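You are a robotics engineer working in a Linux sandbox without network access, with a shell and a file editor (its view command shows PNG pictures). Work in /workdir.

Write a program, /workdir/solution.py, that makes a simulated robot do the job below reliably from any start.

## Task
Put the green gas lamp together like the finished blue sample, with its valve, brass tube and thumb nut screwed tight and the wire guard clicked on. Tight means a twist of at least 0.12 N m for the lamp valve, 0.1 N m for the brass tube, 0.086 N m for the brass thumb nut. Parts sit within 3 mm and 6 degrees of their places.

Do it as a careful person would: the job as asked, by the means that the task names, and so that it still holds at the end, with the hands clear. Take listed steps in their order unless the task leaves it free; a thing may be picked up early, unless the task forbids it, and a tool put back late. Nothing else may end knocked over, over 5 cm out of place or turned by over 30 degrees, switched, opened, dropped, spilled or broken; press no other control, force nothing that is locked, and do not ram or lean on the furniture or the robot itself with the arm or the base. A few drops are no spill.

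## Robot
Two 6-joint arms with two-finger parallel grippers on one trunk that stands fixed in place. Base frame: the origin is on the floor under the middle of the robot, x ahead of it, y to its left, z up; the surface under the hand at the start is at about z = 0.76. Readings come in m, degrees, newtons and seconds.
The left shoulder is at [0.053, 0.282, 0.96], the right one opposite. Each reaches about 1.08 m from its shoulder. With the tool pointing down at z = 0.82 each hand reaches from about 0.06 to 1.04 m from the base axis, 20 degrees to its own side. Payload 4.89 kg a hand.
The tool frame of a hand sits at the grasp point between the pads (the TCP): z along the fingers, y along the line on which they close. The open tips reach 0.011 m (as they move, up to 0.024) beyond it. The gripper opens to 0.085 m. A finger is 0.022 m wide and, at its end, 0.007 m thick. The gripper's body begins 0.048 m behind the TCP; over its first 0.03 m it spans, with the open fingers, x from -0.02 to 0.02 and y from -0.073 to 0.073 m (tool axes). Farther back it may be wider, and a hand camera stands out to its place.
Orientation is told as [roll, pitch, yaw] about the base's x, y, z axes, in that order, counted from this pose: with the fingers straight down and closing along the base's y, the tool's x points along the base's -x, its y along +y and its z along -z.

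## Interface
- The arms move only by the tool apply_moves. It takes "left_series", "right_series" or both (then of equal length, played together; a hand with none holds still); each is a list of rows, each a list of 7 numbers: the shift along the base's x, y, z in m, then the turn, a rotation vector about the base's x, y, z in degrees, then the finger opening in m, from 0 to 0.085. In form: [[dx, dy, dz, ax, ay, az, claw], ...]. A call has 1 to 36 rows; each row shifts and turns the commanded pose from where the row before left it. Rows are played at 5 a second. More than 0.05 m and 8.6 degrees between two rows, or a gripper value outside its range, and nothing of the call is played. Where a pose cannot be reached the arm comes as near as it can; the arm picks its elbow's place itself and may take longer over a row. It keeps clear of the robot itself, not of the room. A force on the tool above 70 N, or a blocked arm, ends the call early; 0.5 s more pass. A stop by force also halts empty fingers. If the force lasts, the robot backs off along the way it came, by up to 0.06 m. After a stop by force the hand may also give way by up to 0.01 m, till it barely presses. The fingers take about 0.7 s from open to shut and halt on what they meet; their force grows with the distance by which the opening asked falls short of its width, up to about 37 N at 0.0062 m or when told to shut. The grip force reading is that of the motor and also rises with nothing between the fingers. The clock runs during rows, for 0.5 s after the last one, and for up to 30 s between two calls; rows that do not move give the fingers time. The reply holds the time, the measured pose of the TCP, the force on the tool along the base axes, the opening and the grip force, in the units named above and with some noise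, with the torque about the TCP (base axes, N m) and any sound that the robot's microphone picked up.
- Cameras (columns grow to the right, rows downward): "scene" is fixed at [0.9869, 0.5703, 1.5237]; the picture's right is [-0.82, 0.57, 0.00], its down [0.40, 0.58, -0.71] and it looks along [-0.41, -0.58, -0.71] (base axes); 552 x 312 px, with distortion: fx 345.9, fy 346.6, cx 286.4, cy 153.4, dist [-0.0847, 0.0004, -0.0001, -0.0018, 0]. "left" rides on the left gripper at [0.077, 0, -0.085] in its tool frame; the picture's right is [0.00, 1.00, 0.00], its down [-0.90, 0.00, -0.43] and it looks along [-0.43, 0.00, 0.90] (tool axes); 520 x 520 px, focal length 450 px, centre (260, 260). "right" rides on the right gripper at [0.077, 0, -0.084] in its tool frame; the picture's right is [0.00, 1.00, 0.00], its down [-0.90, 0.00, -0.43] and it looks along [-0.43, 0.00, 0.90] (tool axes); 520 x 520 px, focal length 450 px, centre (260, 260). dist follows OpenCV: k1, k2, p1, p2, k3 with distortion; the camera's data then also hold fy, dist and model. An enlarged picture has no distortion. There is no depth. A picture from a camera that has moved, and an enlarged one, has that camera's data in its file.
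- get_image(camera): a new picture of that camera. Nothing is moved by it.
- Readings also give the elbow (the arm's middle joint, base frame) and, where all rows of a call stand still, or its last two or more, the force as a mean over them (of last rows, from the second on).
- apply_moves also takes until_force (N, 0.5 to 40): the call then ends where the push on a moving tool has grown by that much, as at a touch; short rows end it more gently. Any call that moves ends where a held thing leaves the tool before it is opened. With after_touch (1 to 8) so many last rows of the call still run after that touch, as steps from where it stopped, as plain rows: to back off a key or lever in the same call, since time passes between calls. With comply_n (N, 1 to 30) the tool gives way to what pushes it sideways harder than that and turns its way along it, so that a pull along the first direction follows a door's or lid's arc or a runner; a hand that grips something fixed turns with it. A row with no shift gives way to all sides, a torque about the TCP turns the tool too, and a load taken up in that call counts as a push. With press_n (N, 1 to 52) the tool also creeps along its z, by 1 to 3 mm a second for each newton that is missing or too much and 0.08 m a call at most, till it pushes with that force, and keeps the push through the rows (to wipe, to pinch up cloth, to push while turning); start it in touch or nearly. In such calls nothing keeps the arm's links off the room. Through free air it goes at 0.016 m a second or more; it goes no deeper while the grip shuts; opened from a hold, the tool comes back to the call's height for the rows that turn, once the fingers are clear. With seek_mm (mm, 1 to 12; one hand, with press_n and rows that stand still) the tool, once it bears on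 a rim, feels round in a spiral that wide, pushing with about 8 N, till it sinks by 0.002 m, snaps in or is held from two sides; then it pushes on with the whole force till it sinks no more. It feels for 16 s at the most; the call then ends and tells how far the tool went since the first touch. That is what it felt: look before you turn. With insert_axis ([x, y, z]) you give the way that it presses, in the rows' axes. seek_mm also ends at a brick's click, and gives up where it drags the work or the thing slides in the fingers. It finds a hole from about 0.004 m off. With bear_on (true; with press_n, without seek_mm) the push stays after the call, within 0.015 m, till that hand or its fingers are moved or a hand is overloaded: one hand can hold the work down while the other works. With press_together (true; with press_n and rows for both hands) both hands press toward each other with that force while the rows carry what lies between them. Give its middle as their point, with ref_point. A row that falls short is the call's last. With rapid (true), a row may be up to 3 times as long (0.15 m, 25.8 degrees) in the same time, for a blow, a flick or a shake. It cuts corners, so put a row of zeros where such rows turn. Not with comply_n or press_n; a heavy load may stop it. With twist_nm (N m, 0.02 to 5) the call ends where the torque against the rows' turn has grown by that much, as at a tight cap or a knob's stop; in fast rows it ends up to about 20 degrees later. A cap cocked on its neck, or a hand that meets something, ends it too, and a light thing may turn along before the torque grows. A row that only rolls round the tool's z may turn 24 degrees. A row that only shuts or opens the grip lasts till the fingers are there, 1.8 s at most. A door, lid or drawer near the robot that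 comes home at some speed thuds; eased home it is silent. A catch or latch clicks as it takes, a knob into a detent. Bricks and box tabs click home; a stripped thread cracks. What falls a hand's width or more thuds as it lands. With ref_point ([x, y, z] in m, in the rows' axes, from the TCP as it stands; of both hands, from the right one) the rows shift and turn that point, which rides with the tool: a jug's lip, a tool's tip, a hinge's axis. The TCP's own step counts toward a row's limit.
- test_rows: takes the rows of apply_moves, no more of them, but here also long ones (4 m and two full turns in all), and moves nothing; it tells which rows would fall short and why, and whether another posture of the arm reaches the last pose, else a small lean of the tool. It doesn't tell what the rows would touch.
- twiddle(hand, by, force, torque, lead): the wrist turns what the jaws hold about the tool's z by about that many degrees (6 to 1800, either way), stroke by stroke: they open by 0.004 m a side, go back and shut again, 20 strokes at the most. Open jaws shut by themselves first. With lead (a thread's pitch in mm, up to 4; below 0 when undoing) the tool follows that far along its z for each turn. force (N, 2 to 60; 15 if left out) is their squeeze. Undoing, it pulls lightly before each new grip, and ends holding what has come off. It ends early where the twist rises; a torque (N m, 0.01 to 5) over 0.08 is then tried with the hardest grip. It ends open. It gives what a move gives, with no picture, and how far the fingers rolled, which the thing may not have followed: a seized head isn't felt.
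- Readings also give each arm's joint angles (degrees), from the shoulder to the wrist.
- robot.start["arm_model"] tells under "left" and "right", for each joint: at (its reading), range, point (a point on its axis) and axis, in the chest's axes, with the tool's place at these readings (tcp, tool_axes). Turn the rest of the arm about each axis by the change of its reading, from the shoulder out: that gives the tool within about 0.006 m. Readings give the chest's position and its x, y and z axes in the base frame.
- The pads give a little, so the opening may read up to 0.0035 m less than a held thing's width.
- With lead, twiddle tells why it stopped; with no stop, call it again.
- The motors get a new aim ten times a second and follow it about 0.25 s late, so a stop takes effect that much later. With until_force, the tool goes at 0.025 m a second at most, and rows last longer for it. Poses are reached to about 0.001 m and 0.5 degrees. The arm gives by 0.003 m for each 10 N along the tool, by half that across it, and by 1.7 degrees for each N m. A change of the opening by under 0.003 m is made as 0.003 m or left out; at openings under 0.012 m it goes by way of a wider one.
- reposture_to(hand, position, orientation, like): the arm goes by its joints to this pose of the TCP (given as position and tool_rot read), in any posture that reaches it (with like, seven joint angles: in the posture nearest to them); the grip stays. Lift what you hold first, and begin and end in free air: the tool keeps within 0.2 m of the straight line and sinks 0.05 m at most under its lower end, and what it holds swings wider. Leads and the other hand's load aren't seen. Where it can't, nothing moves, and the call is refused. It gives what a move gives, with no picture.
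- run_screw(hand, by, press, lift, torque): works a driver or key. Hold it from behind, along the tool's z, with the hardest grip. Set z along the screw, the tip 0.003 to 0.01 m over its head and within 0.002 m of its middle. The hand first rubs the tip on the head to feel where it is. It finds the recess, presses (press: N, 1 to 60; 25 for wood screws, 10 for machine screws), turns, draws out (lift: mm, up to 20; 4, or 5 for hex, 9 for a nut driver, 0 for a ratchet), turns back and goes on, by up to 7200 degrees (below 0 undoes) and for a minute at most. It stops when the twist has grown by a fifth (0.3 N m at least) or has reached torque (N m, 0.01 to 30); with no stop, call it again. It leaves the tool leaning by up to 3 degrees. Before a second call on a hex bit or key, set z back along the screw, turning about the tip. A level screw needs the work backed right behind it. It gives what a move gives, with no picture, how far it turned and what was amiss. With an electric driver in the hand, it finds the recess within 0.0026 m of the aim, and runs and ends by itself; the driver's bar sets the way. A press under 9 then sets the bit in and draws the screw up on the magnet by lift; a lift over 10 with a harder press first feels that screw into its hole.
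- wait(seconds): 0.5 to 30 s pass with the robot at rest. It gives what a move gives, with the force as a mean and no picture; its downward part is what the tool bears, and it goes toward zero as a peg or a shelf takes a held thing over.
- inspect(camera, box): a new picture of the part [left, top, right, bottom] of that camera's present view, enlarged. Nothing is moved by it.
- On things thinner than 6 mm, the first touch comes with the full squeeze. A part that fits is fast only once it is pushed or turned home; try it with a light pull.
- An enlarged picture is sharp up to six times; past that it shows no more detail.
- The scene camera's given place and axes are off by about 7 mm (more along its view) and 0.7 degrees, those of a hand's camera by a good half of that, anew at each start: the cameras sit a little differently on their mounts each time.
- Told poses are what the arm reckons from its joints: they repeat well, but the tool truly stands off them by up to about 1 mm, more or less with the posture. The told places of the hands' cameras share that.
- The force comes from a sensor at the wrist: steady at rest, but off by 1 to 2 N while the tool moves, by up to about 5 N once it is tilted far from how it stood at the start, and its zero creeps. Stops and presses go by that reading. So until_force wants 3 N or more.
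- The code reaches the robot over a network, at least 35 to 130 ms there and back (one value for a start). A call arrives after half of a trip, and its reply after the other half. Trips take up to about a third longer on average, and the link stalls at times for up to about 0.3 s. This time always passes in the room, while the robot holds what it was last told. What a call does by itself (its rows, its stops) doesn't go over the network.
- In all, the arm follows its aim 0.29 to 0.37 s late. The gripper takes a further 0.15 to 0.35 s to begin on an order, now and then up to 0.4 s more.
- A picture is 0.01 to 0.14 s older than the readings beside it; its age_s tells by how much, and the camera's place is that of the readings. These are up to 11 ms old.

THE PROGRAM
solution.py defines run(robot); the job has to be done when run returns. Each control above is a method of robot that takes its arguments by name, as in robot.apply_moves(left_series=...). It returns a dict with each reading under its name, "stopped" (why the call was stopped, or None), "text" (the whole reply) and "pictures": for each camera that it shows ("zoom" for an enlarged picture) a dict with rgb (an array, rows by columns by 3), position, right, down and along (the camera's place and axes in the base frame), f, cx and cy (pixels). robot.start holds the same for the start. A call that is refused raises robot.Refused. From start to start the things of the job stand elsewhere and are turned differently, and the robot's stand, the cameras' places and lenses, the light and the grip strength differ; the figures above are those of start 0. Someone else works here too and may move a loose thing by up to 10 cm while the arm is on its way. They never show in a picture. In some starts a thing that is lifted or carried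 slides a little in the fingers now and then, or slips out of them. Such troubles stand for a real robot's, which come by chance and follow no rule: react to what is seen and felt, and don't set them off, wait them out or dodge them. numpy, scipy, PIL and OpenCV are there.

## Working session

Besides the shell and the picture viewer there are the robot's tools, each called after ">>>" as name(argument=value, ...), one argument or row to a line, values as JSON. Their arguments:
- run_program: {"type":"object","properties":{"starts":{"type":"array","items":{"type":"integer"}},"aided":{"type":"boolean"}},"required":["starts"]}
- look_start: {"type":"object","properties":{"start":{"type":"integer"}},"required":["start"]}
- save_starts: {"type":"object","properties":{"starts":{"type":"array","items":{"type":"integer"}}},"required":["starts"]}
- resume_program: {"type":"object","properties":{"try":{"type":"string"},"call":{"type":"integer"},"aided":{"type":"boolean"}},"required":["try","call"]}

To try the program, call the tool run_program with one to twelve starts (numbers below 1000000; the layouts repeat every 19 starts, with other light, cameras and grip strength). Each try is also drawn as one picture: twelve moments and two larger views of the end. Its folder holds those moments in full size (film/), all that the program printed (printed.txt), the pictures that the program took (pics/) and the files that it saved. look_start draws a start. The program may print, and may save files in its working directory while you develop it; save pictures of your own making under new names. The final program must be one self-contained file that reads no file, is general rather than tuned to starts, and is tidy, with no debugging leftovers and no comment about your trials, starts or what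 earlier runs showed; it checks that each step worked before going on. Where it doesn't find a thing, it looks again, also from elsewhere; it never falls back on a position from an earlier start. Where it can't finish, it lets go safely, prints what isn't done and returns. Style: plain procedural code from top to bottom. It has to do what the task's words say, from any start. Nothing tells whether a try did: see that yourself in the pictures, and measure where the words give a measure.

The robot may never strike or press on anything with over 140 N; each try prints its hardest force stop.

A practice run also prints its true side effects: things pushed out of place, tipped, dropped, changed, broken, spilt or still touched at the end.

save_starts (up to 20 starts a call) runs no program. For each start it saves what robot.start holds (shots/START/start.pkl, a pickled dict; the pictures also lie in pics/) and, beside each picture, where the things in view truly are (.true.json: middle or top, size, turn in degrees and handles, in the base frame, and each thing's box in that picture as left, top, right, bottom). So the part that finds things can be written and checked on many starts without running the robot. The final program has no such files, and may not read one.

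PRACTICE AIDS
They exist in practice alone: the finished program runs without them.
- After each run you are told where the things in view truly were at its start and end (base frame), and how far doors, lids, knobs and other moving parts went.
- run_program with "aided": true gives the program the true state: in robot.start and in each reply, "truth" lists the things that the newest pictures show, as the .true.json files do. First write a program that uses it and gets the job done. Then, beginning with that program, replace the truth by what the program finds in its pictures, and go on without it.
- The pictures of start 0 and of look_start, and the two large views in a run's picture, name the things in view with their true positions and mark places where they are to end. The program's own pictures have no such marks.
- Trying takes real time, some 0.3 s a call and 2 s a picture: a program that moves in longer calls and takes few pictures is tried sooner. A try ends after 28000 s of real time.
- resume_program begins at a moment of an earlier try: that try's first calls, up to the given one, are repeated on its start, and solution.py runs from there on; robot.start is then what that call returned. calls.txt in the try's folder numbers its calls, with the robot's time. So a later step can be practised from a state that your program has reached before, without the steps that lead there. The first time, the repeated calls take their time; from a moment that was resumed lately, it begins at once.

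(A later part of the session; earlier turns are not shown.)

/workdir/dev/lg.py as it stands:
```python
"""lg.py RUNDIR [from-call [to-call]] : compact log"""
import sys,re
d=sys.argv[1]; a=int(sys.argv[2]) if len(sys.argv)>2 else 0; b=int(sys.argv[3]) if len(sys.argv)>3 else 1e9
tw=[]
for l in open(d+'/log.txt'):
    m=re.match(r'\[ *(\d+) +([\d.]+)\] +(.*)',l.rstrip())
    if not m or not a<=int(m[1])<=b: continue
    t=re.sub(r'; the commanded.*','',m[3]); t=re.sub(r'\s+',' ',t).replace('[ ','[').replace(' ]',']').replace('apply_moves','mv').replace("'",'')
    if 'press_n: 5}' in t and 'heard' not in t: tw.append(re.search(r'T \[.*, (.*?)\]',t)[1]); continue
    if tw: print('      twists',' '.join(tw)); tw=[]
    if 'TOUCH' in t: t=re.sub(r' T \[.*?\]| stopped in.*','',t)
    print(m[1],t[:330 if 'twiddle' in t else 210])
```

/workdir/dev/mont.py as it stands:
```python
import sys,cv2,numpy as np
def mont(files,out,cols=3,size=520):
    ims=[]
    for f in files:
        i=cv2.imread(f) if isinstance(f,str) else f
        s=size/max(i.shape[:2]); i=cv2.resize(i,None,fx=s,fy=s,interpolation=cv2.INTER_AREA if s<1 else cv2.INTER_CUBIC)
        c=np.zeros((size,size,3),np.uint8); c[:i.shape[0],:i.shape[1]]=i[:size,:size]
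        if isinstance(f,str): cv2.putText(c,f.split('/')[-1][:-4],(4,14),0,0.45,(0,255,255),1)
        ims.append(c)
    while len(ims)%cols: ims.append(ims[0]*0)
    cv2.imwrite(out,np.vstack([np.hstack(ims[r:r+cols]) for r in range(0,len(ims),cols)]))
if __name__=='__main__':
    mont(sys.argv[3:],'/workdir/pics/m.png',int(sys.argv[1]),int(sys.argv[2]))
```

>>> run_program(
  starts=[69,70,71,72,73,74,75,76,77,78,79,80],
  aided=true,
)

```text
start 69: the program ran to its end; ended at 1276 s after 481 calls; force stops 0; side effects: none; picture: runs/048_start69/film.png
truly, at the start (base frame, m): green gas cartridge middle [0.715, -0.04, 0.811], turned 84.0 degrees; glass holder middle [0.662, 0.252, 0.767], turned 45.0 degrees; clay burner middle [0.653, -0.378, 0.77], turned 53.0 degrees; gas mantle middle [0.829, -0.048, 0.776], turned -119.0 degrees; lamp glass middle [0.84, 0.123, 0.799], turned 19.0 degrees; green lamp hood middle [0.672, 0.136, 0.771], turned -77.0 degrees; lamp valve middle [0.721, -0.3, 0.774], turned 145.0 degrees; brass tube middle [0.656, -0.191, 0.768], turned 126.0 degrees; wire guard middle [0.805, 0.263, 0.786], turned 60.0 degrees; brass thumb nut middle [0.721, -0.191, 0.766], turned -53.0 degrees; dial middle [0.92, 0.32, 0.808], turned to 0.0 degrees (shut 0.0, open 355.0); kitchen timer middle [0.92, 0.32, 0.777], turned -110.0 degrees; finished blue gas lamp middle [0.86, -0.29, 0.887], turned -90.0 degrees
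truly, at the end (base frame, m): green gas cartridge middle [0.715, -0.04, 0.811], turned 84.0 degrees; glass holder middle [0.73, -0.041, 0.898], turned 17.0 degrees; clay burner middle [0.73, -0.042, 0.93], turned 87.0 degrees; gas mantle middle [0.732, -0.032, 0.949], turned 5.0 degrees; lamp glass middle [0.731, -0.041, 0.932], turned 77.0 degrees; green lamp hood middle [0.73, -0.041, 0.991], turned -19.0 degrees; lamp valve middle [0.732, -0.035, 0.878], turned 166.0 degrees; brass tube middle [0.73, -0.041, 0.911], turned -15.0 degrees; wire guard middle [0.73, -0.041, 0.95], turned 143.0 degrees; brass thumb nut middle [0.73, -0.041, 1.008], turned -172.0 degrees
truly, parts that move: dial turns from 0 (shut) to 355 (open) degrees: 0 at the start, 0 to 0 on the way, 0 at the end
Not done: mantle (it doesn't show straight on the burner).

start 70: the program ran to its end; ended at 1116 s after 446 calls; force stops 0; side effects: none; picture: runs/048_start70/film.png
truly, at the start (base frame, m): green gas cartridge middle [0.795, -0.004, 0.811], turned -82.0 degrees; glass holder middle [0.615, 0.111, 0.767], turned -109.0 degrees; clay burner middle [0.743, -0.151, 0.77], turned -50.0 degrees; gas mantle middle [0.679, -0.104, 0.776], turned 153.0 degrees; lamp glass middle [0.866, 0.142, 0.799], turned -79.0 degrees; green lamp hood middle [0.757, 0.168, 0.771], turned -86.0 degrees; lamp valve middle [0.674, -0.385, 0.774], turned -60.0 degrees; brass tube middle [0.652, 0.009, 0.768], turned -164.0 degrees; wire guard middle [0.658, 0.289, 0.786], turned -107.0 degrees; brass thumb nut middle [0.645, -0.158, 0.766], turned -163.0 degrees; finished blue gas lamp middle [0.86, -0.29, 0.887], turned -90.0 degrees
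truly, at the end (base frame, m): green gas cartridge middle [0.774, 0.0, 0.811], turned -84.0 degrees; glass holder middle [0.759, -0.002, 0.898], turned -70.0 degrees; clay burner middle [0.759, -0.002, 0.93], turned -107.0 degrees; gas mantle middle [0.759, -0.001, 0.946], turned 85.0 degrees; lamp glass middle [0.76, -0.002, 0.932], turned -6.0 degrees; green lamp hood middle [0.759, -0.001, 0.991], turned -10.0 degrees; wire guard middle [0.759, -0.002, 0.95], turned 118.0 degrees; brass thumb nut middle [0.759, -0.002, 1.008], turned 166.0 degrees
truly, parts that move: dial turns from 0 (shut) to 355 (open) degrees: 0 at the start, 0 to 0 on the way, 0 at the end
The lamp is put together.

start 71: the program ran to its end; ended at 1264 s after 495 calls; force stops 0; side effects: none; picture: runs/048_start71/film.png
truly, at the start (base frame, m): green gas cartridge middle [0.667, 0.036, 0.811], turned 18.0 degrees; glass holder middle [0.905, 0.045, 0.767], turned 87.0 degrees; clay burner middle [0.682, -0.123, 0.77], turned -13.0 degrees; gas mantle middle [0.818, 0.042, 0.776], turned -116.0 degrees; lamp glass middle [0.675, 0.196, 0.799], turned -106.0 degrees; green lamp hood middle [0.838, 0.157, 0.771], turned -88.0 degrees; lamp valve middle [0.831, -0.06, 0.774], turned -37.0 degrees; brass tube middle [0.69, -0.216, 0.768], turned 76.0 degrees; wire guard middle [0.692, 0.31, 0.786], turned -166.0 degrees; brass thumb nut middle [0.659, -0.283, 0.766], turned 9.0 degrees; finished blue gas lamp middle [0.86, -0.24, 0.887], turned -90.0 degrees; pepper mill middle [1.02, -0.2, 0.85], turned 90.0 degrees; sugar bowl lid middle [1.03, -0.4, 0.836], turned 90.0 degrees
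truly, at the end (base frame, m): green gas cartridge middle [0.676, -0.02, 0.811], turned 30.0 degrees; glass holder middle [0.684, -0.034, 0.898], turned 32.0 degrees; clay burner middle [0.684, -0.034, 0.93], turned -117.0 degrees; gas mantle middle [0.684, -0.034, 0.946], turned -149.0 degrees; lamp glass middle [0.685, -0.034, 0.932], turned -111.0 degrees; green lamp hood middle [0.684, -0.034, 0.991], turned -87.0 degrees; brass tube middle [0.684, -0.033, 0.911], turned 8.0 degrees; wire guard middle [0.684, -0.034, 0.95], turned 110.0 degrees; brass thumb nut middle [0.684, -0.034, 1.008], turned -64.0 degrees
truly, parts that move: dial turns from 0 (shut) to 355 (open) degrees: 0 at the start, 0 to 0 on the way, 0 at the end
Setback: the fingers met something on their way to the table.
The lamp is put together.

start 72: the program ran to its end; ended at 1344 s after 510 calls; force stops 0; side effects: none; picture: runs/048_start72/film.png
truly, at the start (base frame, m): green gas cartridge middle [0.82, -0.07, 0.811], turned -62.0 degrees; glass holder middle [0.912, 0.109, 0.767], turned 103.0 degrees; clay burner middle [0.725, -0.214, 0.77], turned -160.0 degrees; gas mantle middle [0.663, -0.125, 0.776], turned 59.0 degrees; lamp glass middle [0.664, 0.089, 0.799], turned -147.0 degrees; green lamp hood middle [0.867, 0.214, 0.771], turned 106.0 degrees; lamp valve middle [0.76, 0.107, 0.774], turned -103.0 degrees; brass tube middle [0.684, -0.034, 0.768], turned -106.0 degrees; wire guard middle [0.728, 0.193, 0.786], turned 177.0 degrees; brass thumb nut middle [0.702, -0.279, 0.766], turned -137.0 degrees; finished blue gas lamp middle [0.86, -0.29, 0.887], turned -90.0 degrees
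truly, at the end (base frame, m): green gas cartridge middle [0.764, -0.015, 0.811], turned -70.0 degrees; glass holder middle [0.75, -0.02, 0.898], turned 141.0 degrees; clay burner middle [0.75, -0.02, 0.93], turned -142.0 degrees; gas mantle middle [0.75, -0.02, 0.946], turned 62.0 degrees; lamp glass middle [0.75, -0.02, 0.932], turned -74.0 degrees; green lamp hood middle [0.75, -0.021, 0.991], turned 165.0 degrees; lamp valve middle [0.756, -0.022, 0.878], turned 70.0 degrees; brass tube middle [0.75, -0.02, 0.911], turned -24.0 degrees; wire guard middle [0.75, -0.02, 0.95], turned 144.0 degrees; brass thumb nut middle [0.75, -0.02, 1.008], turned -165.0 degrees
truly, parts that move: dial turns from 0 (shut) to 355 (open) degrees: 0 at the start, 0 to 0 on the way, 0 at the end
Setback: the guard has slipped out of the fingers.
The lamp is put together.

start 73: the program ran to its end; ended at 1433 s after 543 calls; force stops 0; side effects: none; picture: runs/048_start73/film.png
truly, at the start (base frame, m): green gas cartridge middle [0.833, 0.004, 0.811], turned -97.0 degrees; glass holder middle [0.696, -0.073, 0.767], turned 90.0 degrees; clay burner middle [0.785, -0.258, 0.77], turned 140.0 degrees; gas mantle middle [0.73, -0.158, 0.776], turned -114.0 degrees; lamp glass middle [0.694, 0.096, 0.799], turned -115.0 degrees; green lamp hood middle [0.863, 0.205, 0.771], turned -116.0 degrees; lamp valve middle [0.784, -0.127, 0.774], turned 164.0 degrees; brass tube middle [0.742, -0.323, 0.768], turned 17.0 degrees; wire guard middle [0.742, 0.222, 0.786], turned -106.0 degrees; brass thumb nut middle [0.685, -0.195, 0.766], turned 174.0 degrees
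truly, at the end (base frame, m): green gas cartridge middle [0.772, -0.01, 0.811], turned -124.0 degrees; glass holder middle [0.759, -0.001, 0.898], turned 8.0 degrees; clay burner middle [0.759, -0.002, 0.93], turned 95.0 degrees; gas mantle middle [0.759, -0.002, 0.946], turned 175.0 degrees; lamp glass middle [0.76, -0.001, 0.932], turned 134.0 degrees; green lamp hood middle [0.759, -0.001, 0.991], turned -59.0 degrees; wire guard middle [0.759, -0.001, 0.95], turned 145.0 degrees; brass thumb nut middle [0.759, -0.001, 1.008], turned 136.0 degrees
truly, parts that move: dial turns from 0 (shut) to 355 (open) degrees: 0 at the start, 0 to 0 on the way, 0 at the end
Setback: the guard doesn't show where it was.
The lamp is put together.

start 74: the program ran to its end; ended at 1436 s after 530 calls; force stops 0; side effects: none; picture: runs/048_start74/film.png
truly, at the start (base frame, m): green gas cartridge middle [0.873, -0.02, 0.811], turned -63.0 degrees; glass holder middle [0.654, 0.144, 0.767], turned -3.0 degrees; clay burner middle [0.647, 0.001, 0.77], turned -77.0 degrees; gas mantle middle [0.633, 0.05, 0.776], turned 165.0 degrees; lamp glass middle [0.711, -0.024, 0.799], turned -20.0 degrees; green lamp hood middle [0.776, 0.154, 0.771], turned 179.0 degrees; lamp valve middle [0.723, -0.14, 0.774], turned 33.0 degrees; brass tube middle [0.648, -0.119, 0.768], turned 97.0 degrees; wire guard middle [0.74, 0.297, 0.786], turned -67.0 degrees; brass thumb nut middle [0.669, -0.278, 0.766], turned -99.0 degrees; finished blue gas lamp middle [0.86, -0.24, 0.887], turned -90.0 degrees; dial middle [0.92, 0.37, 0.808], turned to 0.0 degrees (shut 0.0, open 355.0); kitchen timer middle [0.92, 0.37, 0.777], turned -110.0 degrees
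truly, at the end (base frame, m): green gas cartridge middle [0.772, 0.007, 0.811], turned -63.0 degrees; glass holder middle [0.759, 0.0, 0.898], turned 41.0 degrees; clay burner middle [0.758, 0.0, 0.93], turned 8.0 degrees; gas mantle middle [0.758, 0.0, 0.946], turned 85.0 degrees; lamp glass middle [0.759, -0.001, 0.932], turned 70.0 degrees; green lamp hood middle [0.759, -0.001, 0.991], turned -106.0 degrees; wire guard middle [0.759, 0.0, 0.95], turned -120.0 degrees; brass thumb nut middle [0.759, 0.0, 1.008], turned -114.0 degrees
truly, parts that move: dial turns from 0 (shut) to 355 (open) degrees: 0 at the start, 0 to 0 on the way, 0 at the end
Setback: the nipple doesn't show where it was.
The lamp is put together.

start 75: the program ran to its end; ended at 1510 s after 567 calls; force stops 0; side effects: none; picture: runs/048_start75/film.png
truly, at the start (base frame, m): green gas cartridge middle [0.927, -0.166, 0.811], turned -95.0 degrees; glass holder middle [0.866, 0.2, 0.767], turned 13.0 degrees; clay burner middle [0.838, -0.389, 0.77], turned 109.0 degrees; gas mantle middle [0.716, -0.291, 0.776], turned 51.0 degrees; lamp glass middle [0.728, -0.01, 0.799], turned -98.0 degrees; green lamp hood middle [0.951, 0.067, 0.771], turned 37.0 degrees; lamp valve middle [0.8, -0.213, 0.774], turned -111.0 degrees; brass tube middle [0.769, -0.098, 0.768], turned 54.0 degrees; wire guard middle [0.84, 0.008, 0.786], turned -8.0 degrees; brass thumb nut middle [0.777, -0.332, 0.766], turned 30.0 degrees
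truly, at the end (base frame, m): green gas cartridge middle [0.774, -0.001, 0.811], turned -97.0 degrees; glass holder middle [0.76, 0.001, 0.898], turned -12.0 degrees; clay burner middle [0.759, 0.001, 0.93], turned 85.0 degrees; gas mantle middle [0.759, 0.001, 0.946], turned -7.0 degrees; lamp glass middle [0.761, 0.001, 0.932], turned -27.0 degrees; green lamp hood middle [0.76, 0.001, 0.991], turned 108.0 degrees; lamp valve middle [0.756, -0.005, 0.878], turned -35.0 degrees; brass tube middle [0.76, 0.001, 0.911], turned 45.0 degrees; wire guard middle [0.76, 0.001, 0.95], turned -167.0 degrees; brass thumb nut middle [0.76, 0.001, 1.008], turned 3.0 degrees
truly, parts that move: dial turns from 0 (shut) to 355 (open) degrees: 0 at the start, 0 to 0 on the way, 0 at the end
Setback: the right camera's pictures of the nut don't agree.
Setback: the guard has slipped out of the fingers.
The lamp is put together.

start 76: the program ran to its end; ended at 1367 s after 522 calls; force stops 0; side effects: none; picture: runs/048_start76/film.png
truly, at the start (base frame, m): green gas cartridge middle [0.842, 0.012, 0.811], turned 178.0 degrees; glass holder middle [0.653, 0.234, 0.767], turned -90.0 degrees; clay burner middle [0.632, -0.292, 0.77], turned -97.0 degrees; gas mantle middle [0.704, -0.155, 0.776], turned -31.0 degrees; lamp glass middle [0.764, 0.315, 0.799], turned -119.0 degrees; green lamp hood middle [0.665, -0.021, 0.771], turned -115.0 degrees; lamp valve middle [0.748, -0.246, 0.774], turned -83.0 degrees; brass tube middle [0.679, -0.218, 0.768], turned 172.0 degrees; wire guard middle [0.677, 0.117, 0.786], turned 82.0 degrees; brass thumb nut middle [0.751, -0.129, 0.766], turned 2.0 degrees; finished blue gas lamp middle [0.86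, -0.19, 0.887], turned -90.0 degrees
truly, at the end (base frame, m): green gas cartridge middle [0.749, 0.005, 0.811], turned 178.0 degrees; glass holder middle [0.749, 0.02, 0.898], turned -120.0 degrees; clay burner middle [0.749, 0.02, 0.93], turned -141.0 degrees; gas mantle middle [0.75, 0.02, 0.946], turned -100.0 degrees; lamp glass middle [0.75, 0.02, 0.932], turned -73.0 degrees; green lamp hood middle [0.749, 0.021, 0.991], turned 151.0 degrees; lamp valve middle [0.745, 0.015, 0.878], turned -35.0 degrees; brass tube middle [0.749, 0.02, 0.911], turned -39.0 degrees; wire guard middle [0.749, 0.02, 0.95], turned -124.0 degrees; brass thumb nut middle [0.749, 0.02, 1.008], turned -3.0 degrees
truly, parts that move: dial turns from 0 (shut) to 355 (open) degrees: 0 at the start, 0 to 0 on the way, 0 at the end
Setback: the right camera's pictures of the hood don't agree.
The lamp is put together.

start 77: the program ran to its end; ended at 1417 s after 536 calls; force stops 0; side effects: none; picture: runs/048_start77/film.png
truly, at the start (base frame, m): green gas cartridge middle [0.927, -0.041, 0.811], turned 11.0 degrees; glass holder middle [0.95, 0.222, 0.767], turned 66.0 degrees; clay burner middle [0.742, -0.208, 0.77], turned 72.0 degrees; gas mantle middle [0.737, -0.055, 0.776], turned -141.0 degrees; lamp glass middle [0.77, 0.211, 0.799], turned -23.0 degrees; green lamp hood middle [0.774, 0.088, 0.771], turned -176.0 degrees; lamp valve middle [0.78, -0.283, 0.774], turned 59.0 degrees; brass tube middle [0.715, 0.007, 0.768], turned 132.0 degrees; wire guard middle [0.746, 0.327, 0.786], turned 138.0 degrees; brass thumb nut middle [0.655, 0.021, 0.766], turned -6.0 degrees; dial middle [0.97, 0.37, 0.808], turned to 0.0 degrees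 (shut 0.0, open 355.0); kitchen timer middle [0.97, 0.37, 0.777], turned -110.0 degrees
truly, at the end (base frame, m): green gas cartridge middle [0.726, -0.034, 0.811], turned 11.0 degrees; glass holder middle [0.729, -0.049, 0.898], turned 1.0 degrees; clay burner middle [0.73, -0.049, 0.93], turned 80.0 degrees; gas mantle middle [0.73, -0.049, 0.946], turned 134.0 degrees; lamp glass middle [0.73, -0.049, 0.932], turned 72.0 degrees; green lamp hood middle [0.729, -0.049, 0.991], turned -109.0 degrees; lamp valve middle [0.734, -0.044, 0.878], turned 140.0 degrees; brass tube middle [0.729, -0.049, 0.911], turned -46.0 degrees; wire guard middle [0.729, -0.049, 0.95], turned 120.0 degrees; brass thumb nut middle [0.729, -0.049, 1.008], turned -77.0 degrees
truly, parts that move: dial turns from 0 (shut) to 355 (open) degrees: 0 at the start, 0 to 0 on the way, 0 at the end
Setback: the valve hasn't stayed where it was put.
Setback: the holder isn't between the fingers.
The lamp is put together.

start 78: the program ran to its end; ended at 1378 s after 523 calls; force stops 0; side effects: none; picture: runs/048_start78/film.png
truly, at the start (base frame, m): green gas cartridge middle [0.87, -0.021, 0.811], turned -98.0 degrees; glass holder middle [0.708, 0.082, 0.767], turned 38.0 degrees; clay burner middle [0.773, -0.367, 0.77], turned -55.0 degrees; gas mantle middle [0.944, -0.142, 0.776], turned 34.0 degrees; lamp glass middle [0.688, 0.224, 0.799], turned 80.0 degrees; green lamp hood middle [0.867, 0.151, 0.771], turned -69.0 degrees; lamp valve middle [0.739, -0.07, 0.774], turned -27.0 degrees; brass tube middle [0.73, -0.296, 0.768], turned -161.0 degrees; wire guard middle [0.848, 0.302, 0.786], turned 63.0 degrees; brass thumb nut middle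 [0.675, -0.108, 0.766], turned 170.0 degrees; finished blue gas lamp middle [0.91, -0.29, 0.887], turned -90.0 degrees
truly, at the end (base frame, m): green gas cartridge middle [0.76, -0.015, 0.811], turned 177.0 degrees; glass holder middle [0.761, 0.0, 0.898], turned 5.0 degrees; clay burner middle [0.761, 0.0, 0.93], turned -99.0 degrees; gas mantle middle [0.761, 0.0, 0.946], turned -33.0 degrees; lamp glass middle [0.76, 0.0, 0.932], turned 137.0 degrees; green lamp hood middle [0.76, 0.0, 0.991], turned 3.0 degrees; lamp valve middle [0.757, 0.006, 0.878], turned -147.0 degrees; brass tube middle [0.761, 0.0, 0.911], turned 155.0 degrees; wire guard middle [0.761, 0.0, 0.95], turned 148.0 degrees; brass thumb nut middle [0.761, 0.0, 1.008], turned 121.0 degrees
truly, parts that move: dial turns from 0 (shut) to 355 (open) degrees: 0 at the start, 0 to 0 on the way, 0 at the end
Setback: the tube isn't between the fingers.
The lamp is put together.

start 79: the program ran to its end; ended at 1272 s after 468 calls; force stops 0; side effects: none; picture: runs/048_start79/film.png
truly, at the start (base frame, m): green gas cartridge middle [0.792, -0.06, 0.811], turned 159.0 degrees; glass holder middle [0.67, 0.163, 0.767], turned -29.0 degrees; clay burner middle [0.755, -0.237, 0.77], turned 39.0 degrees; gas mantle middle [0.637, -0.162, 0.776], turned 150.0 degrees; lamp glass middle [0.765, 0.173, 0.799], turned 0.0 degrees; green lamp hood middle [0.895, 0.137, 0.771], turned -110.0 degrees; lamp valve middle [0.694, -0.397, 0.774], turned -97.0 degrees; brass tube middle [0.661, -0.262, 0.768], turned 119.0 degrees; wire guard middle [0.755, 0.291, 0.786], turned -119.0 degrees; brass thumb nut middle [0.624, -0.084, 0.766], turned 154.0 degrees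; finished blue gas lamp middle [0.86, -0.29, 0.887], turned -90.0 degrees; pepper mill middle [1.02, -0.25, 0.85], turned 90.0 degrees; sugar bowl lid middle [1.03, -0.45, 0.836], turned 90.0 degrees
truly, at the end (base frame, m): green gas cartridge middle [0.745, -0.034, 0.811], turned 158.0 degrees; glass holder middle [0.75, -0.02, 0.898], turned 5.0 degrees; clay burner middle [0.75, -0.02, 0.93], turned 69.0 degrees; gas mantle middle [0.75, -0.02, 0.946], turned 149.0 degrees; lamp glass middle [0.751, -0.021, 0.932], turned 69.0 degrees; green lamp hood middle [0.75, -0.02, 0.991], turned -41.0 degrees; wire guard middle [0.75, -0.02, 0.95], turned 114.0 degrees; brass thumb nut middle [0.75, -0.02, 1.008], turned 108.0 degrees
truly, parts that move: dial turns from 0 (shut) to 355 (open) degrees: 0 at the start, 0 to 0 on the way, 0 at the end
Setback: the cartridge has slipped out of the fingers.
The lamp is put together.

start 80: the program ran to its end; ended at 1185 s after 452 calls; force stops 0; side effects: none; picture: runs/048_start80/film.png
truly, at the start (base frame, m): green gas cartridge middle [0.848, -0.075, 0.811], turned 101.0 degrees; glass holder middle [0.659, 0.084, 0.767], turned 94.0 degrees; clay burner middle [0.693, -0.16, 0.77], turned 87.0 degrees; gas mantle middle [0.74, -0.314, 0.776], turned -141.0 degrees; lamp glass middle [0.702, 0.268, 0.799], turned 66.0 degrees; green lamp hood middle [0.814, 0.12, 0.771], turned -19.0 degrees; lamp valve middle [0.691, -0.248, 0.774], turned 45.0 degrees; brass tube middle [0.679, -0.332, 0.768], turned -101.0 degrees; wire guard middle [0.816, 0.257, 0.786], turned -38.0 degrees; brass thumb nut middle [0.676, -0.408, 0.766], turned -43.0 degrees; finished blue gas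 lamp middle [0.86, -0.29, 0.887], turned -90.0 degrees; dial middle [0.92, 0.32, 0.808], turned to 0.0 degrees (shut 0.0, open 355.0)
truly, at the end (base frame, m): green gas cartridge middle [0.735, -0.021, 0.811], turned 96.0 degrees; glass holder middle [0.75, -0.019, 0.898], turned 135.0 degrees; clay burner middle [0.75, -0.019, 0.93], turned 91.0 degrees; gas mantle middle [0.75, -0.02, 0.946], turned -121.0 degrees; lamp glass middle [0.751, -0.019, 0.932], turned 117.0 degrees; green lamp hood middle [0.751, -0.02, 0.991], turned 54.0 degrees; lamp valve middle [0.747, -0.025, 0.878], turned -29.0 degrees; brass tube middle [0.75, -0.019, 0.911], turned -53.0 degrees; wire guard middle [0.751, -0.019, 0.95], turned 148.0 degrees; brass thumb nut middle [0.751, -0.019, 1.008], turned -68.0 degrees
truly, parts that move: dial turns from 0 (shut) to 355 (open) degrees: 0 at the start, 0 to 0 on the way, 0 at the end
The lamp is put together.
```

```bash
cd /workdir; python3 dev/lg.py runs/048_start69 | sed -n '/STEP 19/,$p' | grep -v twists | cut -c1-200 | grep -v "measure\|pick" | head -60; ls runs/048_start69/pics | tail -5
```

```text
292 STEP 19 mount (mantle,) real 1210
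292 put_on mantle
299 feel False left [0.16 -0.14 0.15]
300 o063 shows_at mantle True [0.8997 0.2048 0.7602] d [-0.2 -0.1 0.2] [-0. -1. -0.] m 0.68 0.67 0.54 0.50 cpu 0.1 true [0.9, 0.205, 0.776] tilt 0
305 o065 check_hold mantle True m [0.58 0.6 0.62 0.61 0.63] moved [-0.2 -0.1 -0.1] rot [0.3 -1. 0.] held [-0. -0.1 29.5] fit [0.7725 -0.0058 0.9552] true [0.773, -0.005, 0.972] tilt 0
307 mv l {until_force: 4} [0.7303, -0.0418, 0.9596] yaw 40.2 F [0.3, -0.5, 1.0] w 0.0204
307 feel True left [0.38 0.12 8.24]
310 o066 shows_at mantle True [0.7299 -0.0421 0.9313] d [-0.2 -0.1 1.8] [0. -0. -0.] m 0.60 0.60 0.60 0.59 cpu 0.2 true [0.731, -0.042, 0.946] tilt 0
310 STEP 20 mount (glass,) real 1259
310 put_on glass
316 feel False left [0.4 -0.17 0.07]
317 o068 shows_at glass True [0.8395 0.1223 0.7601] d [0.1 0. 0.1] [0. 0. -0.] m 0.64 0.64 0.19 0.17 cpu 0.1 true [0.84, 0.123, 0.799] tilt 0
322 o070 check_hold glass True m [0.85 0.86 0.85 0.85 0.85] moved [-0.1 0. -0.2] rot [-0.1 -0. 0.] held [0.7 0. 64.8] fit [0.7659 -0.0008 0.9778] true [0.767, 0.0, 1.017] tilt 1
325 mv l {until_force: 4} [0.73, -0.0404, 0.9627] yaw 50.1 F [0.4, -0.3, 0.6] w 0.0492
325 feel True left [0.14 -0.25 12.5]
326 o071 check_hold glass True m [0.4 0.82 0.82 0.67 0.49] moved [0.2 -0. 4.1] rot [0.1 0. -0.] held [0.8 -0. 68.9] fit [0.7295 -0.0412 0.8934] true [0.73, -0.041, 0.932] tilt 0
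329 o072 shows_at glass True [0.7298 -0.0406 0.8933] d [0.4 -0. 0.3] [0. 0. 0.] m 0.67 0.66 0.29 0.31 cpu 0.3 true [0.73, -0.041, 0.932] tilt 0
329 STEP 21 mount (guard,) real 1316
329 put_on guard
335 feel False left [0.55 -0.2 0.31]
336 o074 shows_at guard True [0.776 0.2143 0.7931] d [-0. -0.3 -0.1] [0. -0. 0.] m 0.84 0.83 0.37 0.31 cpu 0.4 true [0.805, 0.263, 0.786] tilt 97
338 set_down [0.765 0.295 0.76] tilt 0 head -90
340 o075 check_hold guard True m [0.77 0.78 0.78 0.78 0.46] moved [-0. 0.1 0.6] rot [0. 0.3 -0.5] held [-15.7 0.1 12.1] fit [0.7642 0.2942 0.7966] true [0.765, 0.295, 0.853] tilt 0
342 mv l {until_force: 4} [0.7643, 0.3011, 0.7803] yaw 88.8 F [-0.9, -0.7, -0.4] w 0.064
342 feel True left [-0.64 0.32 12.97]
345 o076 shows_at boss True [0.7646 0.2928 0.7595] d [-0.3 0.3 -0.5] [-1. 0. -0.] m 0.67 0.69 0.70 0.70 cpu 0.2
350 feel False left [0.29 0.03 -0.04]
351 o078 shows_at boss True [0.7647 0.2959 0.7599] d [0.1 -0.1 -0.1] [0. 0. 0.] m 0.77 0.77 0.75 0.51 cpu 0.2
356 o080 check_hold guard True m [0.74 0.75 0.75 0.54 0.54] moved [0. -0.2 -0.3] rot [-0. -0. -0.] held [0.2 -0.2 110.] fit [0.757 0.0068 0.9858] true [0.757, 0.007, 1.043] tilt 0
359 mv l {until_force: 4} [0.7294, -0.0407, 1.0054] yaw 60.3 F [-0.1, -0.5, 0.6] w 0.018
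359 feel True left [0.12 -0.51 8.38]
362 o081 shows_at boss True [0.7293 -0.0408 0.8952] d [0. -0.9 0.6] [0. 0. 0.] m 0.80 0.80 0.54 0.53 cpu 0.3
366 feel False left [-0.01 0.26 0.46]
368 mv l {press_n: 12} [0.7292, -0.0407, 1.0054] yaw 39.9 F [-0.8, -0.1, 13.0] T [0.13, 0.04, 0.0] w 0.018
369 mv l {press_n: 22} [0.7292, -0.0408, 1.0043] yaw 39.9 F [-0.8, 0.1, 21.3] T [0.15, 0.11, 0.02] w 0.018 heard: snap
370 mv l {press_n: 1} [0.7294, -0.0409, 1.0044] yaw 39.9 F [-0.5, -0.2, 0.7] T [0.01, -0.08, 0.01] w 0.018
371 mv l {press_n: 1} [0.7294, -0.0409, 1.0044] yaw 39.9 F [-0.3, -0.4, 3.3] T [0.04, -0.02, 0.01] w 0.018
374 o083 shows_at boss True [0.7291 -0.0406 0.8939] d [-0.2 -0.1 0.9] [0. -0. 0.] m 0.74 0.74 0.71 0.47 cpu 0.3
374 STEP 22 mount (hood,) real 1439
374 put_on hood
380 feel False left [0.67 -0.41 0.25]
381 o085 shows_at hood True [0.6714 0.1357 0.7599] d [0. -0.1 -0.1] [0. -0. -0.] m 0.92 0.92 0.17 0.16 cpu 0.1 true [0.672, 0.136, 0.771] tilt 0
386 o087 check_hold hood True m [0.92 0.91 0.92 0.91 0.92] moved [-0.2 -0. 0.3] rot [0.1 -0.1 -0.] held [0.5 -0. 36.1] fit [0.764 0.0014 1.0213] true [0.765, 0.002, 1.032] tilt 0
388 mv l {until_force: 4} [0.7299, -0.0407, 1.0168] yaw 50.2 F [0.1, -0.1, 0.9] w 0.0208
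388 feel True left [0.44 0.03 7.61]
391 o088 shows_at hood True [0.7297 -0.0411 0.9803] d [0.5 0. -0.4] [-0. -0. -0.] m 0.88 0.88 0.59 0.17 cpu 0.6 true [0.73, -0.041, 0.991] tilt 0
391 STEP 23 mount (nut,) real 1485
391 put_on nut
397 feel False left [-0.01 -0.34 -0.59]
398 o090 shows_at nut True [0.7211 -0.1908 0.76] d [-0.2 -0. -0.] [-0. 1. -0.] m 0.92 0.92 0.42 0.86 cpu 0.1 true [0.721, -0.191, 0.766] tilt 0
403 o092 check_hold nut True m [0.89 0.87 0.87 0.87 0.87] moved [0.1 -0.1 0.2] rot [0.1 0.4 0.] held [0. -0.1 26.1] fit [0.7708 -0.0064 1.0224] true [0.771, -0.007, 1.029] tilt 0
405 mv r {until_force: 4} [0.7301, -0.0407, 1.0327] yaw 40.2 F [-0.8, 0.7, -1.1] w 0.0216
405 feel True left [0.04 -0.37 8.21]
407 mv r {press_n: 1} [0.73, -0.0405, 1.0325] yaw -49.9 F [-0.9, 1.1, 0.7] T [-0.18, -0.12, 0.02] w 0.0216
410 o093 shows_at nut True [0.7299 -0.0404 1.0067] d [-0.1 -0. 0.2] [1. 0. 0.] m 0.94 0.94 0.95 0.52 cpu 0.3 true [0.73, -0.041, 1.013] tilt 0
410 tighten nut cartridge 84.0 valve 172.0 holder 24.0 tube -8.0 burner 94.0 mantle 13.0 glass 84.0 guard 150.0 hood -12.0 nut -119.0
414 feel False left [0.16 -0.5 0.61]
419 mv r {twist_nm: 0.06} [0.7299, -0.0408, 1.0333] yaw -79.9 F [-0.9, 0.7, -1.3] T [-0.12, -0.13, 0.01] w 0.0216
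424 mv r {twist_nm: 0.06} [0.73, -0.0407, 1.0329] yaw -80.1 F [-0.3, 0.5, 1.5] T [-0.1, -0.04, 0.02] w 0.0216
429 mv r {twist_nm: 0.06} [0.7299, -0.0402, 1.0314] yaw -79.9 F [0.2, 0.5, -1.9] T [-0.22, -0.1, 0.0] w 0.0216
529_zoom.png
531_zoom.json
531_zoom.png
534_scene.json
534_scene.png
```

```bash
cd /workdir && grep -h "shows_at mantle" runs/048_start*/log.txt | grep -v "tilt 0.*xx" | awk '{$1=$1};1' | cut -c1-200 | awk '$1 ~ /^\[[45]/' ; cat runs/048_start69/pics/$(ls runs/048_start69/pics | tail -2 | head -1) | head -c 600
```

```text
[464 1235.0] o096 shows_at mantle False [ 0.7309 -0.0412 0.9313] d [ 1.3 -0.9 1.8] [ 1. 1. -0.] m 0.12 0.27 0.25 0.25 cpu 0.4 true [0.732, -0.032, 0.949] tilt 37
[466 1238.2] o097 shows_at mantle False [ 0.7317 -0.0438 0.9309] d [ 2.1 -2.5 1.4] [-2. 0. 0.] m 0.11 0.24 0.24 0.18 cpu 0.4 true [0.732, -0.032, 0.949] tilt 37
[468 1242.0] o098 shows_at mantle False [ 0.7301 -0.0381 0.9309] d [0.2 2.5 1.4] [ 0. -0. -0.] m 0.17 0.23 0.21 0.20 cpu 0.4 true [0.732, -0.032, 0.949] tilt 37
[470 1246.4] o099 shows_at mantle False [ 0.7279 -0.0377 0.9324] d [-1.8 2.7 2.9] [1. 0. 0.] m 0.17 0.20 0.20 0.23 cpu 0.4 true [0.732, -0.032, 0.949] tilt 37
[472 1251.5] o100 shows_at mantle False [ 0.7299 -0.0426 0.9319] d [ 0.3 -1.7 2.4] [-1. 1. -0.] m 0.16 0.19 0.18 0.19 cpu 0.4 true [0.732, -0.032, 0.949] tilt 37
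[474 1257.5] o101 shows_at mantle False [ 0.7303 -0.0404 0.9325] d [0.3 0.2 3. ] [-0. -1. -0.] m 0.27 0.30 0.27 0.29 cpu 0.4 true [0.732, -0.032, 0.949] tilt 37
[476 1260.7] o102 shows_at mantle False [ 0.7316 -0.0411 0.9295] d [ 2. -0.2 -0. ] [-1. 0. 0.] m 0.14 0.21 0.19 0.18 cpu 0.4 true [0.732, -0.032, 0.949] tilt 37
[478 1268.6] o103 shows_at mantle False [ 0.7296 -0.0397 0.9286] d [ 0.2 0.6 -0.9] [ 1. 1. -0.] m 0.15 0.12 0.16 0.14 cpu 0.4 true [0.732, -0.032, 0.949] tilt 37
[441 1106.0] o089 shows_at mantle True [ 0.7606 -0.0002 0.9288] d [ 1.2 1.2 -0.7] [-1. 1. 0.] m 0.55 0.58 0.58 0.56 cpu 0.4 true [0.759, -0.001, 0.946] tilt 0
[443 1109.7] o090 shows_at mantle True [ 0.7585 -0.0021 0.9305] d [-1.2 -0.9 1. ] [-0. -0. -0.] m 0.45 0.59 0.51 0.40 cpu 0.4 true [0.759, -0.001, 0.946] tilt 0
[490 1254.2] o094 shows_at mantle True [ 0.6851 -0.0332 0.9294] d [ 0.8 0.8 -0.1] [ 0. 0. -0.] m 0.51 0.50 0.51 0.30 cpu 0.4 true [0.684, -0.034, 0.946] tilt 0
[492 1258.0] o095 shows_at mantle True [ 0.6847 -0.0325 0.9292] d [ 0.3 1.5 -0.3] [0. 0. 0.] m 0.43 0.39 0.41 0.30 cpu 0.4 true [0.684, -0.034, 0.946] tilt 0
[505 1333.2] o093 shows_at mantle True [ 0.7503 -0.0204 0.9297] d [0.1 0.4 0.2] [-0. 0. -0.] m 0.52 0.54 0.51 0.37 cpu 0.4 true [0.75, -0.02, 0.946] tilt 0
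[507 1336.9] o094 shows_at mantle True [ 0.7501 -0.0207 0.9298] d [-0.2 -0.1 0.3] [ 0. -0. 0.] m 0.60 0.60 0.58 0.36 cpu 0.4 true [0.75, -0.02, 0.946] tilt 0
[538 1422.5] o106 shows_at mantle True [ 0.7611 -0.0011 0.929 ] d [ 1.2 -0.6 -0.5] [-0. -0. 0.] m 0.51 0.49 0.53 0.46 cpu 0.4 true [0.759, -0.002, 0.946] tilt 0
[540 1426.3] o107 shows_at mantle True [ 0.7605 -0.0003 0.9292] d [ 0.9 0.3 -0.3] [-0. 0. 0.] m 0.43 0.46 0.45 0.24 cpu 0.4 true [0.759, -0.002, 0.946] tilt 0
[525 1424.5] o106 shows_at mantle True [0.7589 0.0004 0.9292] d [-0. 1.1 -0.3] [-0. 0. -0.] m 0.49 0.50 0.49 0.32 cpu 0.4 true [0.758, 0.0, 0.946] tilt 0
[527 1428.4] o107 shows_at mantle True [ 0.7574 -0.0007 0.9304] d [-1.7 -0.2 0.9] [ 0. 0. -0.] m 0.51 0.56 0.53 0.46 cpu 0.4 true [0.758, 0.0, 0.946] tilt 0
[562 1498.7] o114 shows_at mantle True [0.76 0.0011 0.9299] d [-0.5 0.4 0.4] [-0. 0. -0.] m 0.50 0.49 0.50 0.30 cpu 0.4 true [0.759, 0.001, 0.946] tilt 0
[564 1502.5] o115 shows_at mantle True [0.7595 0.0003 0.9298] d [-1. -0.5 0.3] [-0. 0. -0.] m 0.44 0.46 0.35 0.24 cpu 0.4 true [0.759, 0.001, 0.946] tilt 0
[515 1352.8] o102 shows_at mantle True [0.7502 0.0202 0.9296] d [ 0.3 -0.1 0.1] [-0. -0. -0.] m 0.48 0.49 0.45 0.29 cpu 0.4 true [0.75, 0.02, 0.946] tilt 0
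[517 1356.5] o103 shows_at mantle False [0.7503 0.0206 0.9296] d [0.6 0.4 0.1] [-0. 0. -0.] m 0.38 0.39 0.24 0.20 cpu 0.4 true [0.75, 0.02, 0.946] tilt 0
[519 1359.7] o104 shows_at mantle True [0.7501 0.0195 0.93 ] d [ 0.4 -0.8 0.5] [ 0. -0. 0.] m 0.43 0.43 0.25 0.18 cpu 0.4 true [0.75, 0.02, 0.946] tilt 0
[531 1406.0] o103 shows_at mantle True [ 0.7298 -0.0498 0.9299] d [ 0.6 -0.2 0.4] [-0. -0. 0.] m 0.52 0.52 0.52 0.35 cpu 0.4 true [0.73, -0.049, 0.946] tilt 0
[533 1409.8] o104 shows_at mantle True [ 0.7302 -0.0491 0.9298] d [1.1 0.2 0.3] [0. 0. 0.] m 0.58 0.58 0.57 0.34 cpu 0.4 true [0.73, -0.049, 0.946] tilt 0
[518 1367.0] o100 shows_at mantle True [0.7606 0.0004 0.93 ] d [ 0.2 -0.2 0.5] [ 0. -0. 0.] m 0.53 0.55 0.51 0.40 cpu 0.4 true [0.761, 0.0, 0.946] tilt 0
[520 1370.8] o101 shows_at mantle True [0.7606 0.0002 0.9298] d [ 0.3 -0.4 0.3] [ 0. -0. 0.] m 0.51 0.52 0.51 0.31 cpu 0.4 true [0.761, 0.0, 0.946] tilt 0
[463 1260.8] o091 shows_at mantle True [ 0.7509 -0.0196 0.9294] d [ 0.5 0.3 -0.1] [-0. 0. -0.] m 0.59 0.58 0.58 0.58 cpu 0.4 true [0.75, -0.02, 0.946] tilt 0
[465 1264.8] o092 shows_at mantle True [ 0.7497 -0.0201 0.9301] d [-0.7 -0.3 0.6] [0. 0. 0.] m 0.61 0.62 0.49 0.36 cpu 0.4 true [0.75, -0.02, 0.946] tilt 0
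[447 1174.6] o090 shows_at mantle True [ 0.7503 -0.0187 0.9296] d [-0.5 -0.2 0.1] [-0. -0. -0.] m 0.50 0.50 0.51 0.34 cpu 0.4 true [0.75, -0.02, 0.946] tilt 0
[449 1178.4] o091 shows_at mantle True [ 0.7497 -0.0192 0.9295] d [-0.9 -0.6 0. ] [-0. 0. -0.] m 0.54 0.54 0.28 0.32 cpu 0.4 true [0.75, -0.02, 0.946] tilt 0
{"position": [1.1539, 0.3764, 1.5008], "right": [-0.6173, 0.7867, 0.0], "down": [0.5442, 0.427, -0.7221], "along": [-0.5681, -0.4458, -0.6918], "f": 347.9, "cx": 286.4, "cy": 153.4, "fy": 348.7, "dist": [-0.0847, 0.0004, -0.0001, -0.0018, 0], "model": "radial", "age_s": 0.03}
```

```bash
cd /workdir && R=runs/048_start69; ls $R/o0[789]*.jpg | sed 's/.*\///' | tr '\n' ' '; python3 dev/mont.py 4 400 $R/o072* $R/o079* $R/o081* $R/o082* $R/o083* $R/o086* $R/o088* $R/o091* $R/o093* $R/o095* $R/o096* $R/o100*; grep "tighten" $R/log.txt | cut -c1-220; grep "tighten" runs/038_start66/log.txt | tail -2| cut -c1-220
```

```text
o070_glass.jpg o071_glass.jpg o072_glass.jpg o073_guard.jpg o074_guard.jpg o075_guard.jpg o076_boss.jpg o077_guard.jpg o078_boss.jpg o079_holder.jpg o080_guard.jpg o081_boss.jpg o082_boss.jpg o083_boss.jpg o084_hood.jpg o085_hood.jpg o086_boss.jpg o087_hood.jpg o088_hood.jpg o089_nut.jpg o090_nut.jpg o091_stud.jpg o092_nut.jpg o093_nut.jpg o094_nut.jpg o095_nut.jpg o096_mantle.jpg o097_mantle.jpg o098_mantle.jpg o099_mantle.jpg [158  433.4]   tighten valve cartridge 84.0 valve 73.0
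[189  538.4]   tighten -> cartridge 84.0 valve 173.0
[242  664.7]   tighten tube cartridge 84.0 valve 173.0 holder 25.0 tube -100.0
[272  751.0]   tighten -> cartridge 84.0 valve 172.0 holder 24.0 tube -9.0
[410 1074.4]   tighten nut cartridge 84.0 valve 172.0 holder 24.0 tube -8.0 burner 94.0 mantle 13.0 glass 84.0 guard 150.0 hood -12.0 nut -119.0
[462 1228.7]   tighten -> cartridge 84.0 valve 166.0 holder 17.0 tube -15.0 burner 87.0 mantle 5.0 glass 77.0 guard 143.0 hood -19.0 nut -172.0
[419 1067.2]   tighten nut cartridge 171.0 valve 145.0 holder -38.0 tube -107.0 burner 84.0 mantle 171.0 glass 76.0 guard 105.0 hood -10.0 nut -145.0
[470 1219.9]   tighten -> cartridge 171.0 valve 142.0 holder -41.0 tube -110.0 burner 81.0 mantle 168.0 glass 73.0 guard 102.0 hood -13.0 nut 165.0
```

View /workdir/pics/m.png

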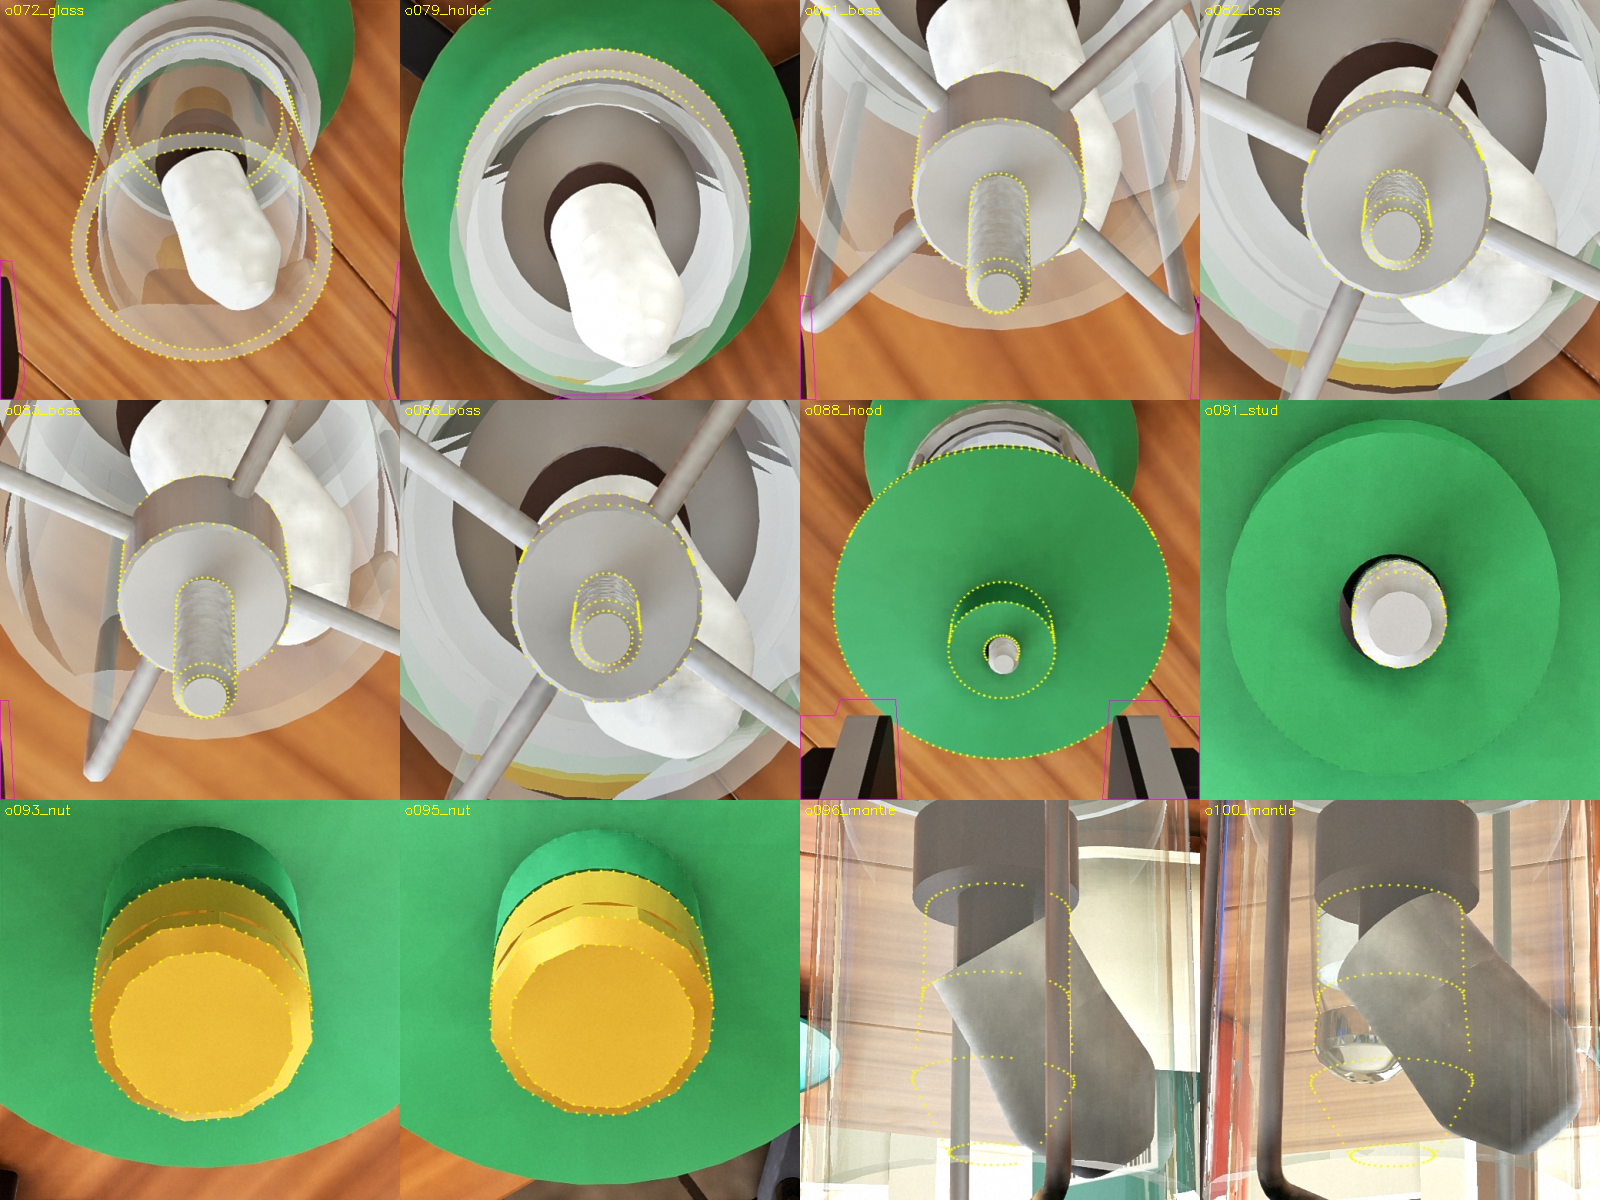

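```bash
cd /workdir && R=runs/048_start69; python3 dev/mont.py 4 400 $R/o066* $R/o069* $R/o070* $R/o071*; sed -n '/^ *32[2-8]/p' $R/calls.txt | cut -c1-200; grep "^\[32[0-9]" $R/log.txt | cut -c1-330
```

```text
322 870.0 s inspect
323 872.9 s apply_moves
324 880.8 s apply_moves
325 884.3 s apply_moves
326 884.4 s inspect
327 886.5 s apply_moves
328 888.6 s apply_moves
[321  869.4]    o069 measure holder  [ 0.7294 -0.0407  0.8897] d [-0.6  1.4 -0.3] [ 0. -0.  0.] m 0.86 0.20 0.23 cpu 0.4 true [0.73, -0.041, 0.898] tilt 0
[322  869.4]   o070 check_hold glass True m [0.85 0.86 0.85 0.85 0.85] moved [-0.1  0.  -0.2] rot [-0.1 -0.   0. ] held [ 0.7  0.  64.8] fit [ 0.7659 -0.0008  0.9778] true [0.767, 0.0, 1.017] tilt 1
[325  880.8]      apply_moves l {'until_force': 4} [0.73, -0.0404, 0.9627] yaw 50.1 F [0.4, -0.3, 0.6] T [0.06, 0.05, -0.02] w 0.0492 stopped in row 15 (left hand): TOUCH; the commanded pose now
[325  884.3]     feel True left [ 0.14 -0.25 12.5 ]
[326  884.3]   o071 check_hold glass True m [0.4  0.82 0.82 0.67 0.49] moved [ 0.2 -0.   4.1] rot [ 0.1  0.  -0. ] held [ 0.8 -0.  68.9] fit [ 0.7295 -0.0412  0.8934] true [0.73, -0.041, 0.932] tilt 0
[329  888.6]    o072 shows_at glass True [ 0.7298 -0.0406  0.8933] d [ 0.4 -0.   0.3] [0. 0. 0.] m 0.67 0.66 0.29 0.31 cpu 0.3 true [0.73, -0.041, 0.932] tilt 0
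[329  888.6] STEP 21 mount ('guard',) real 1316
[329  888.6]   put_on guard
[329  888.6]   pick left guard [0.777 0.215 0.793] tilt 97 head 60 lean 27
```

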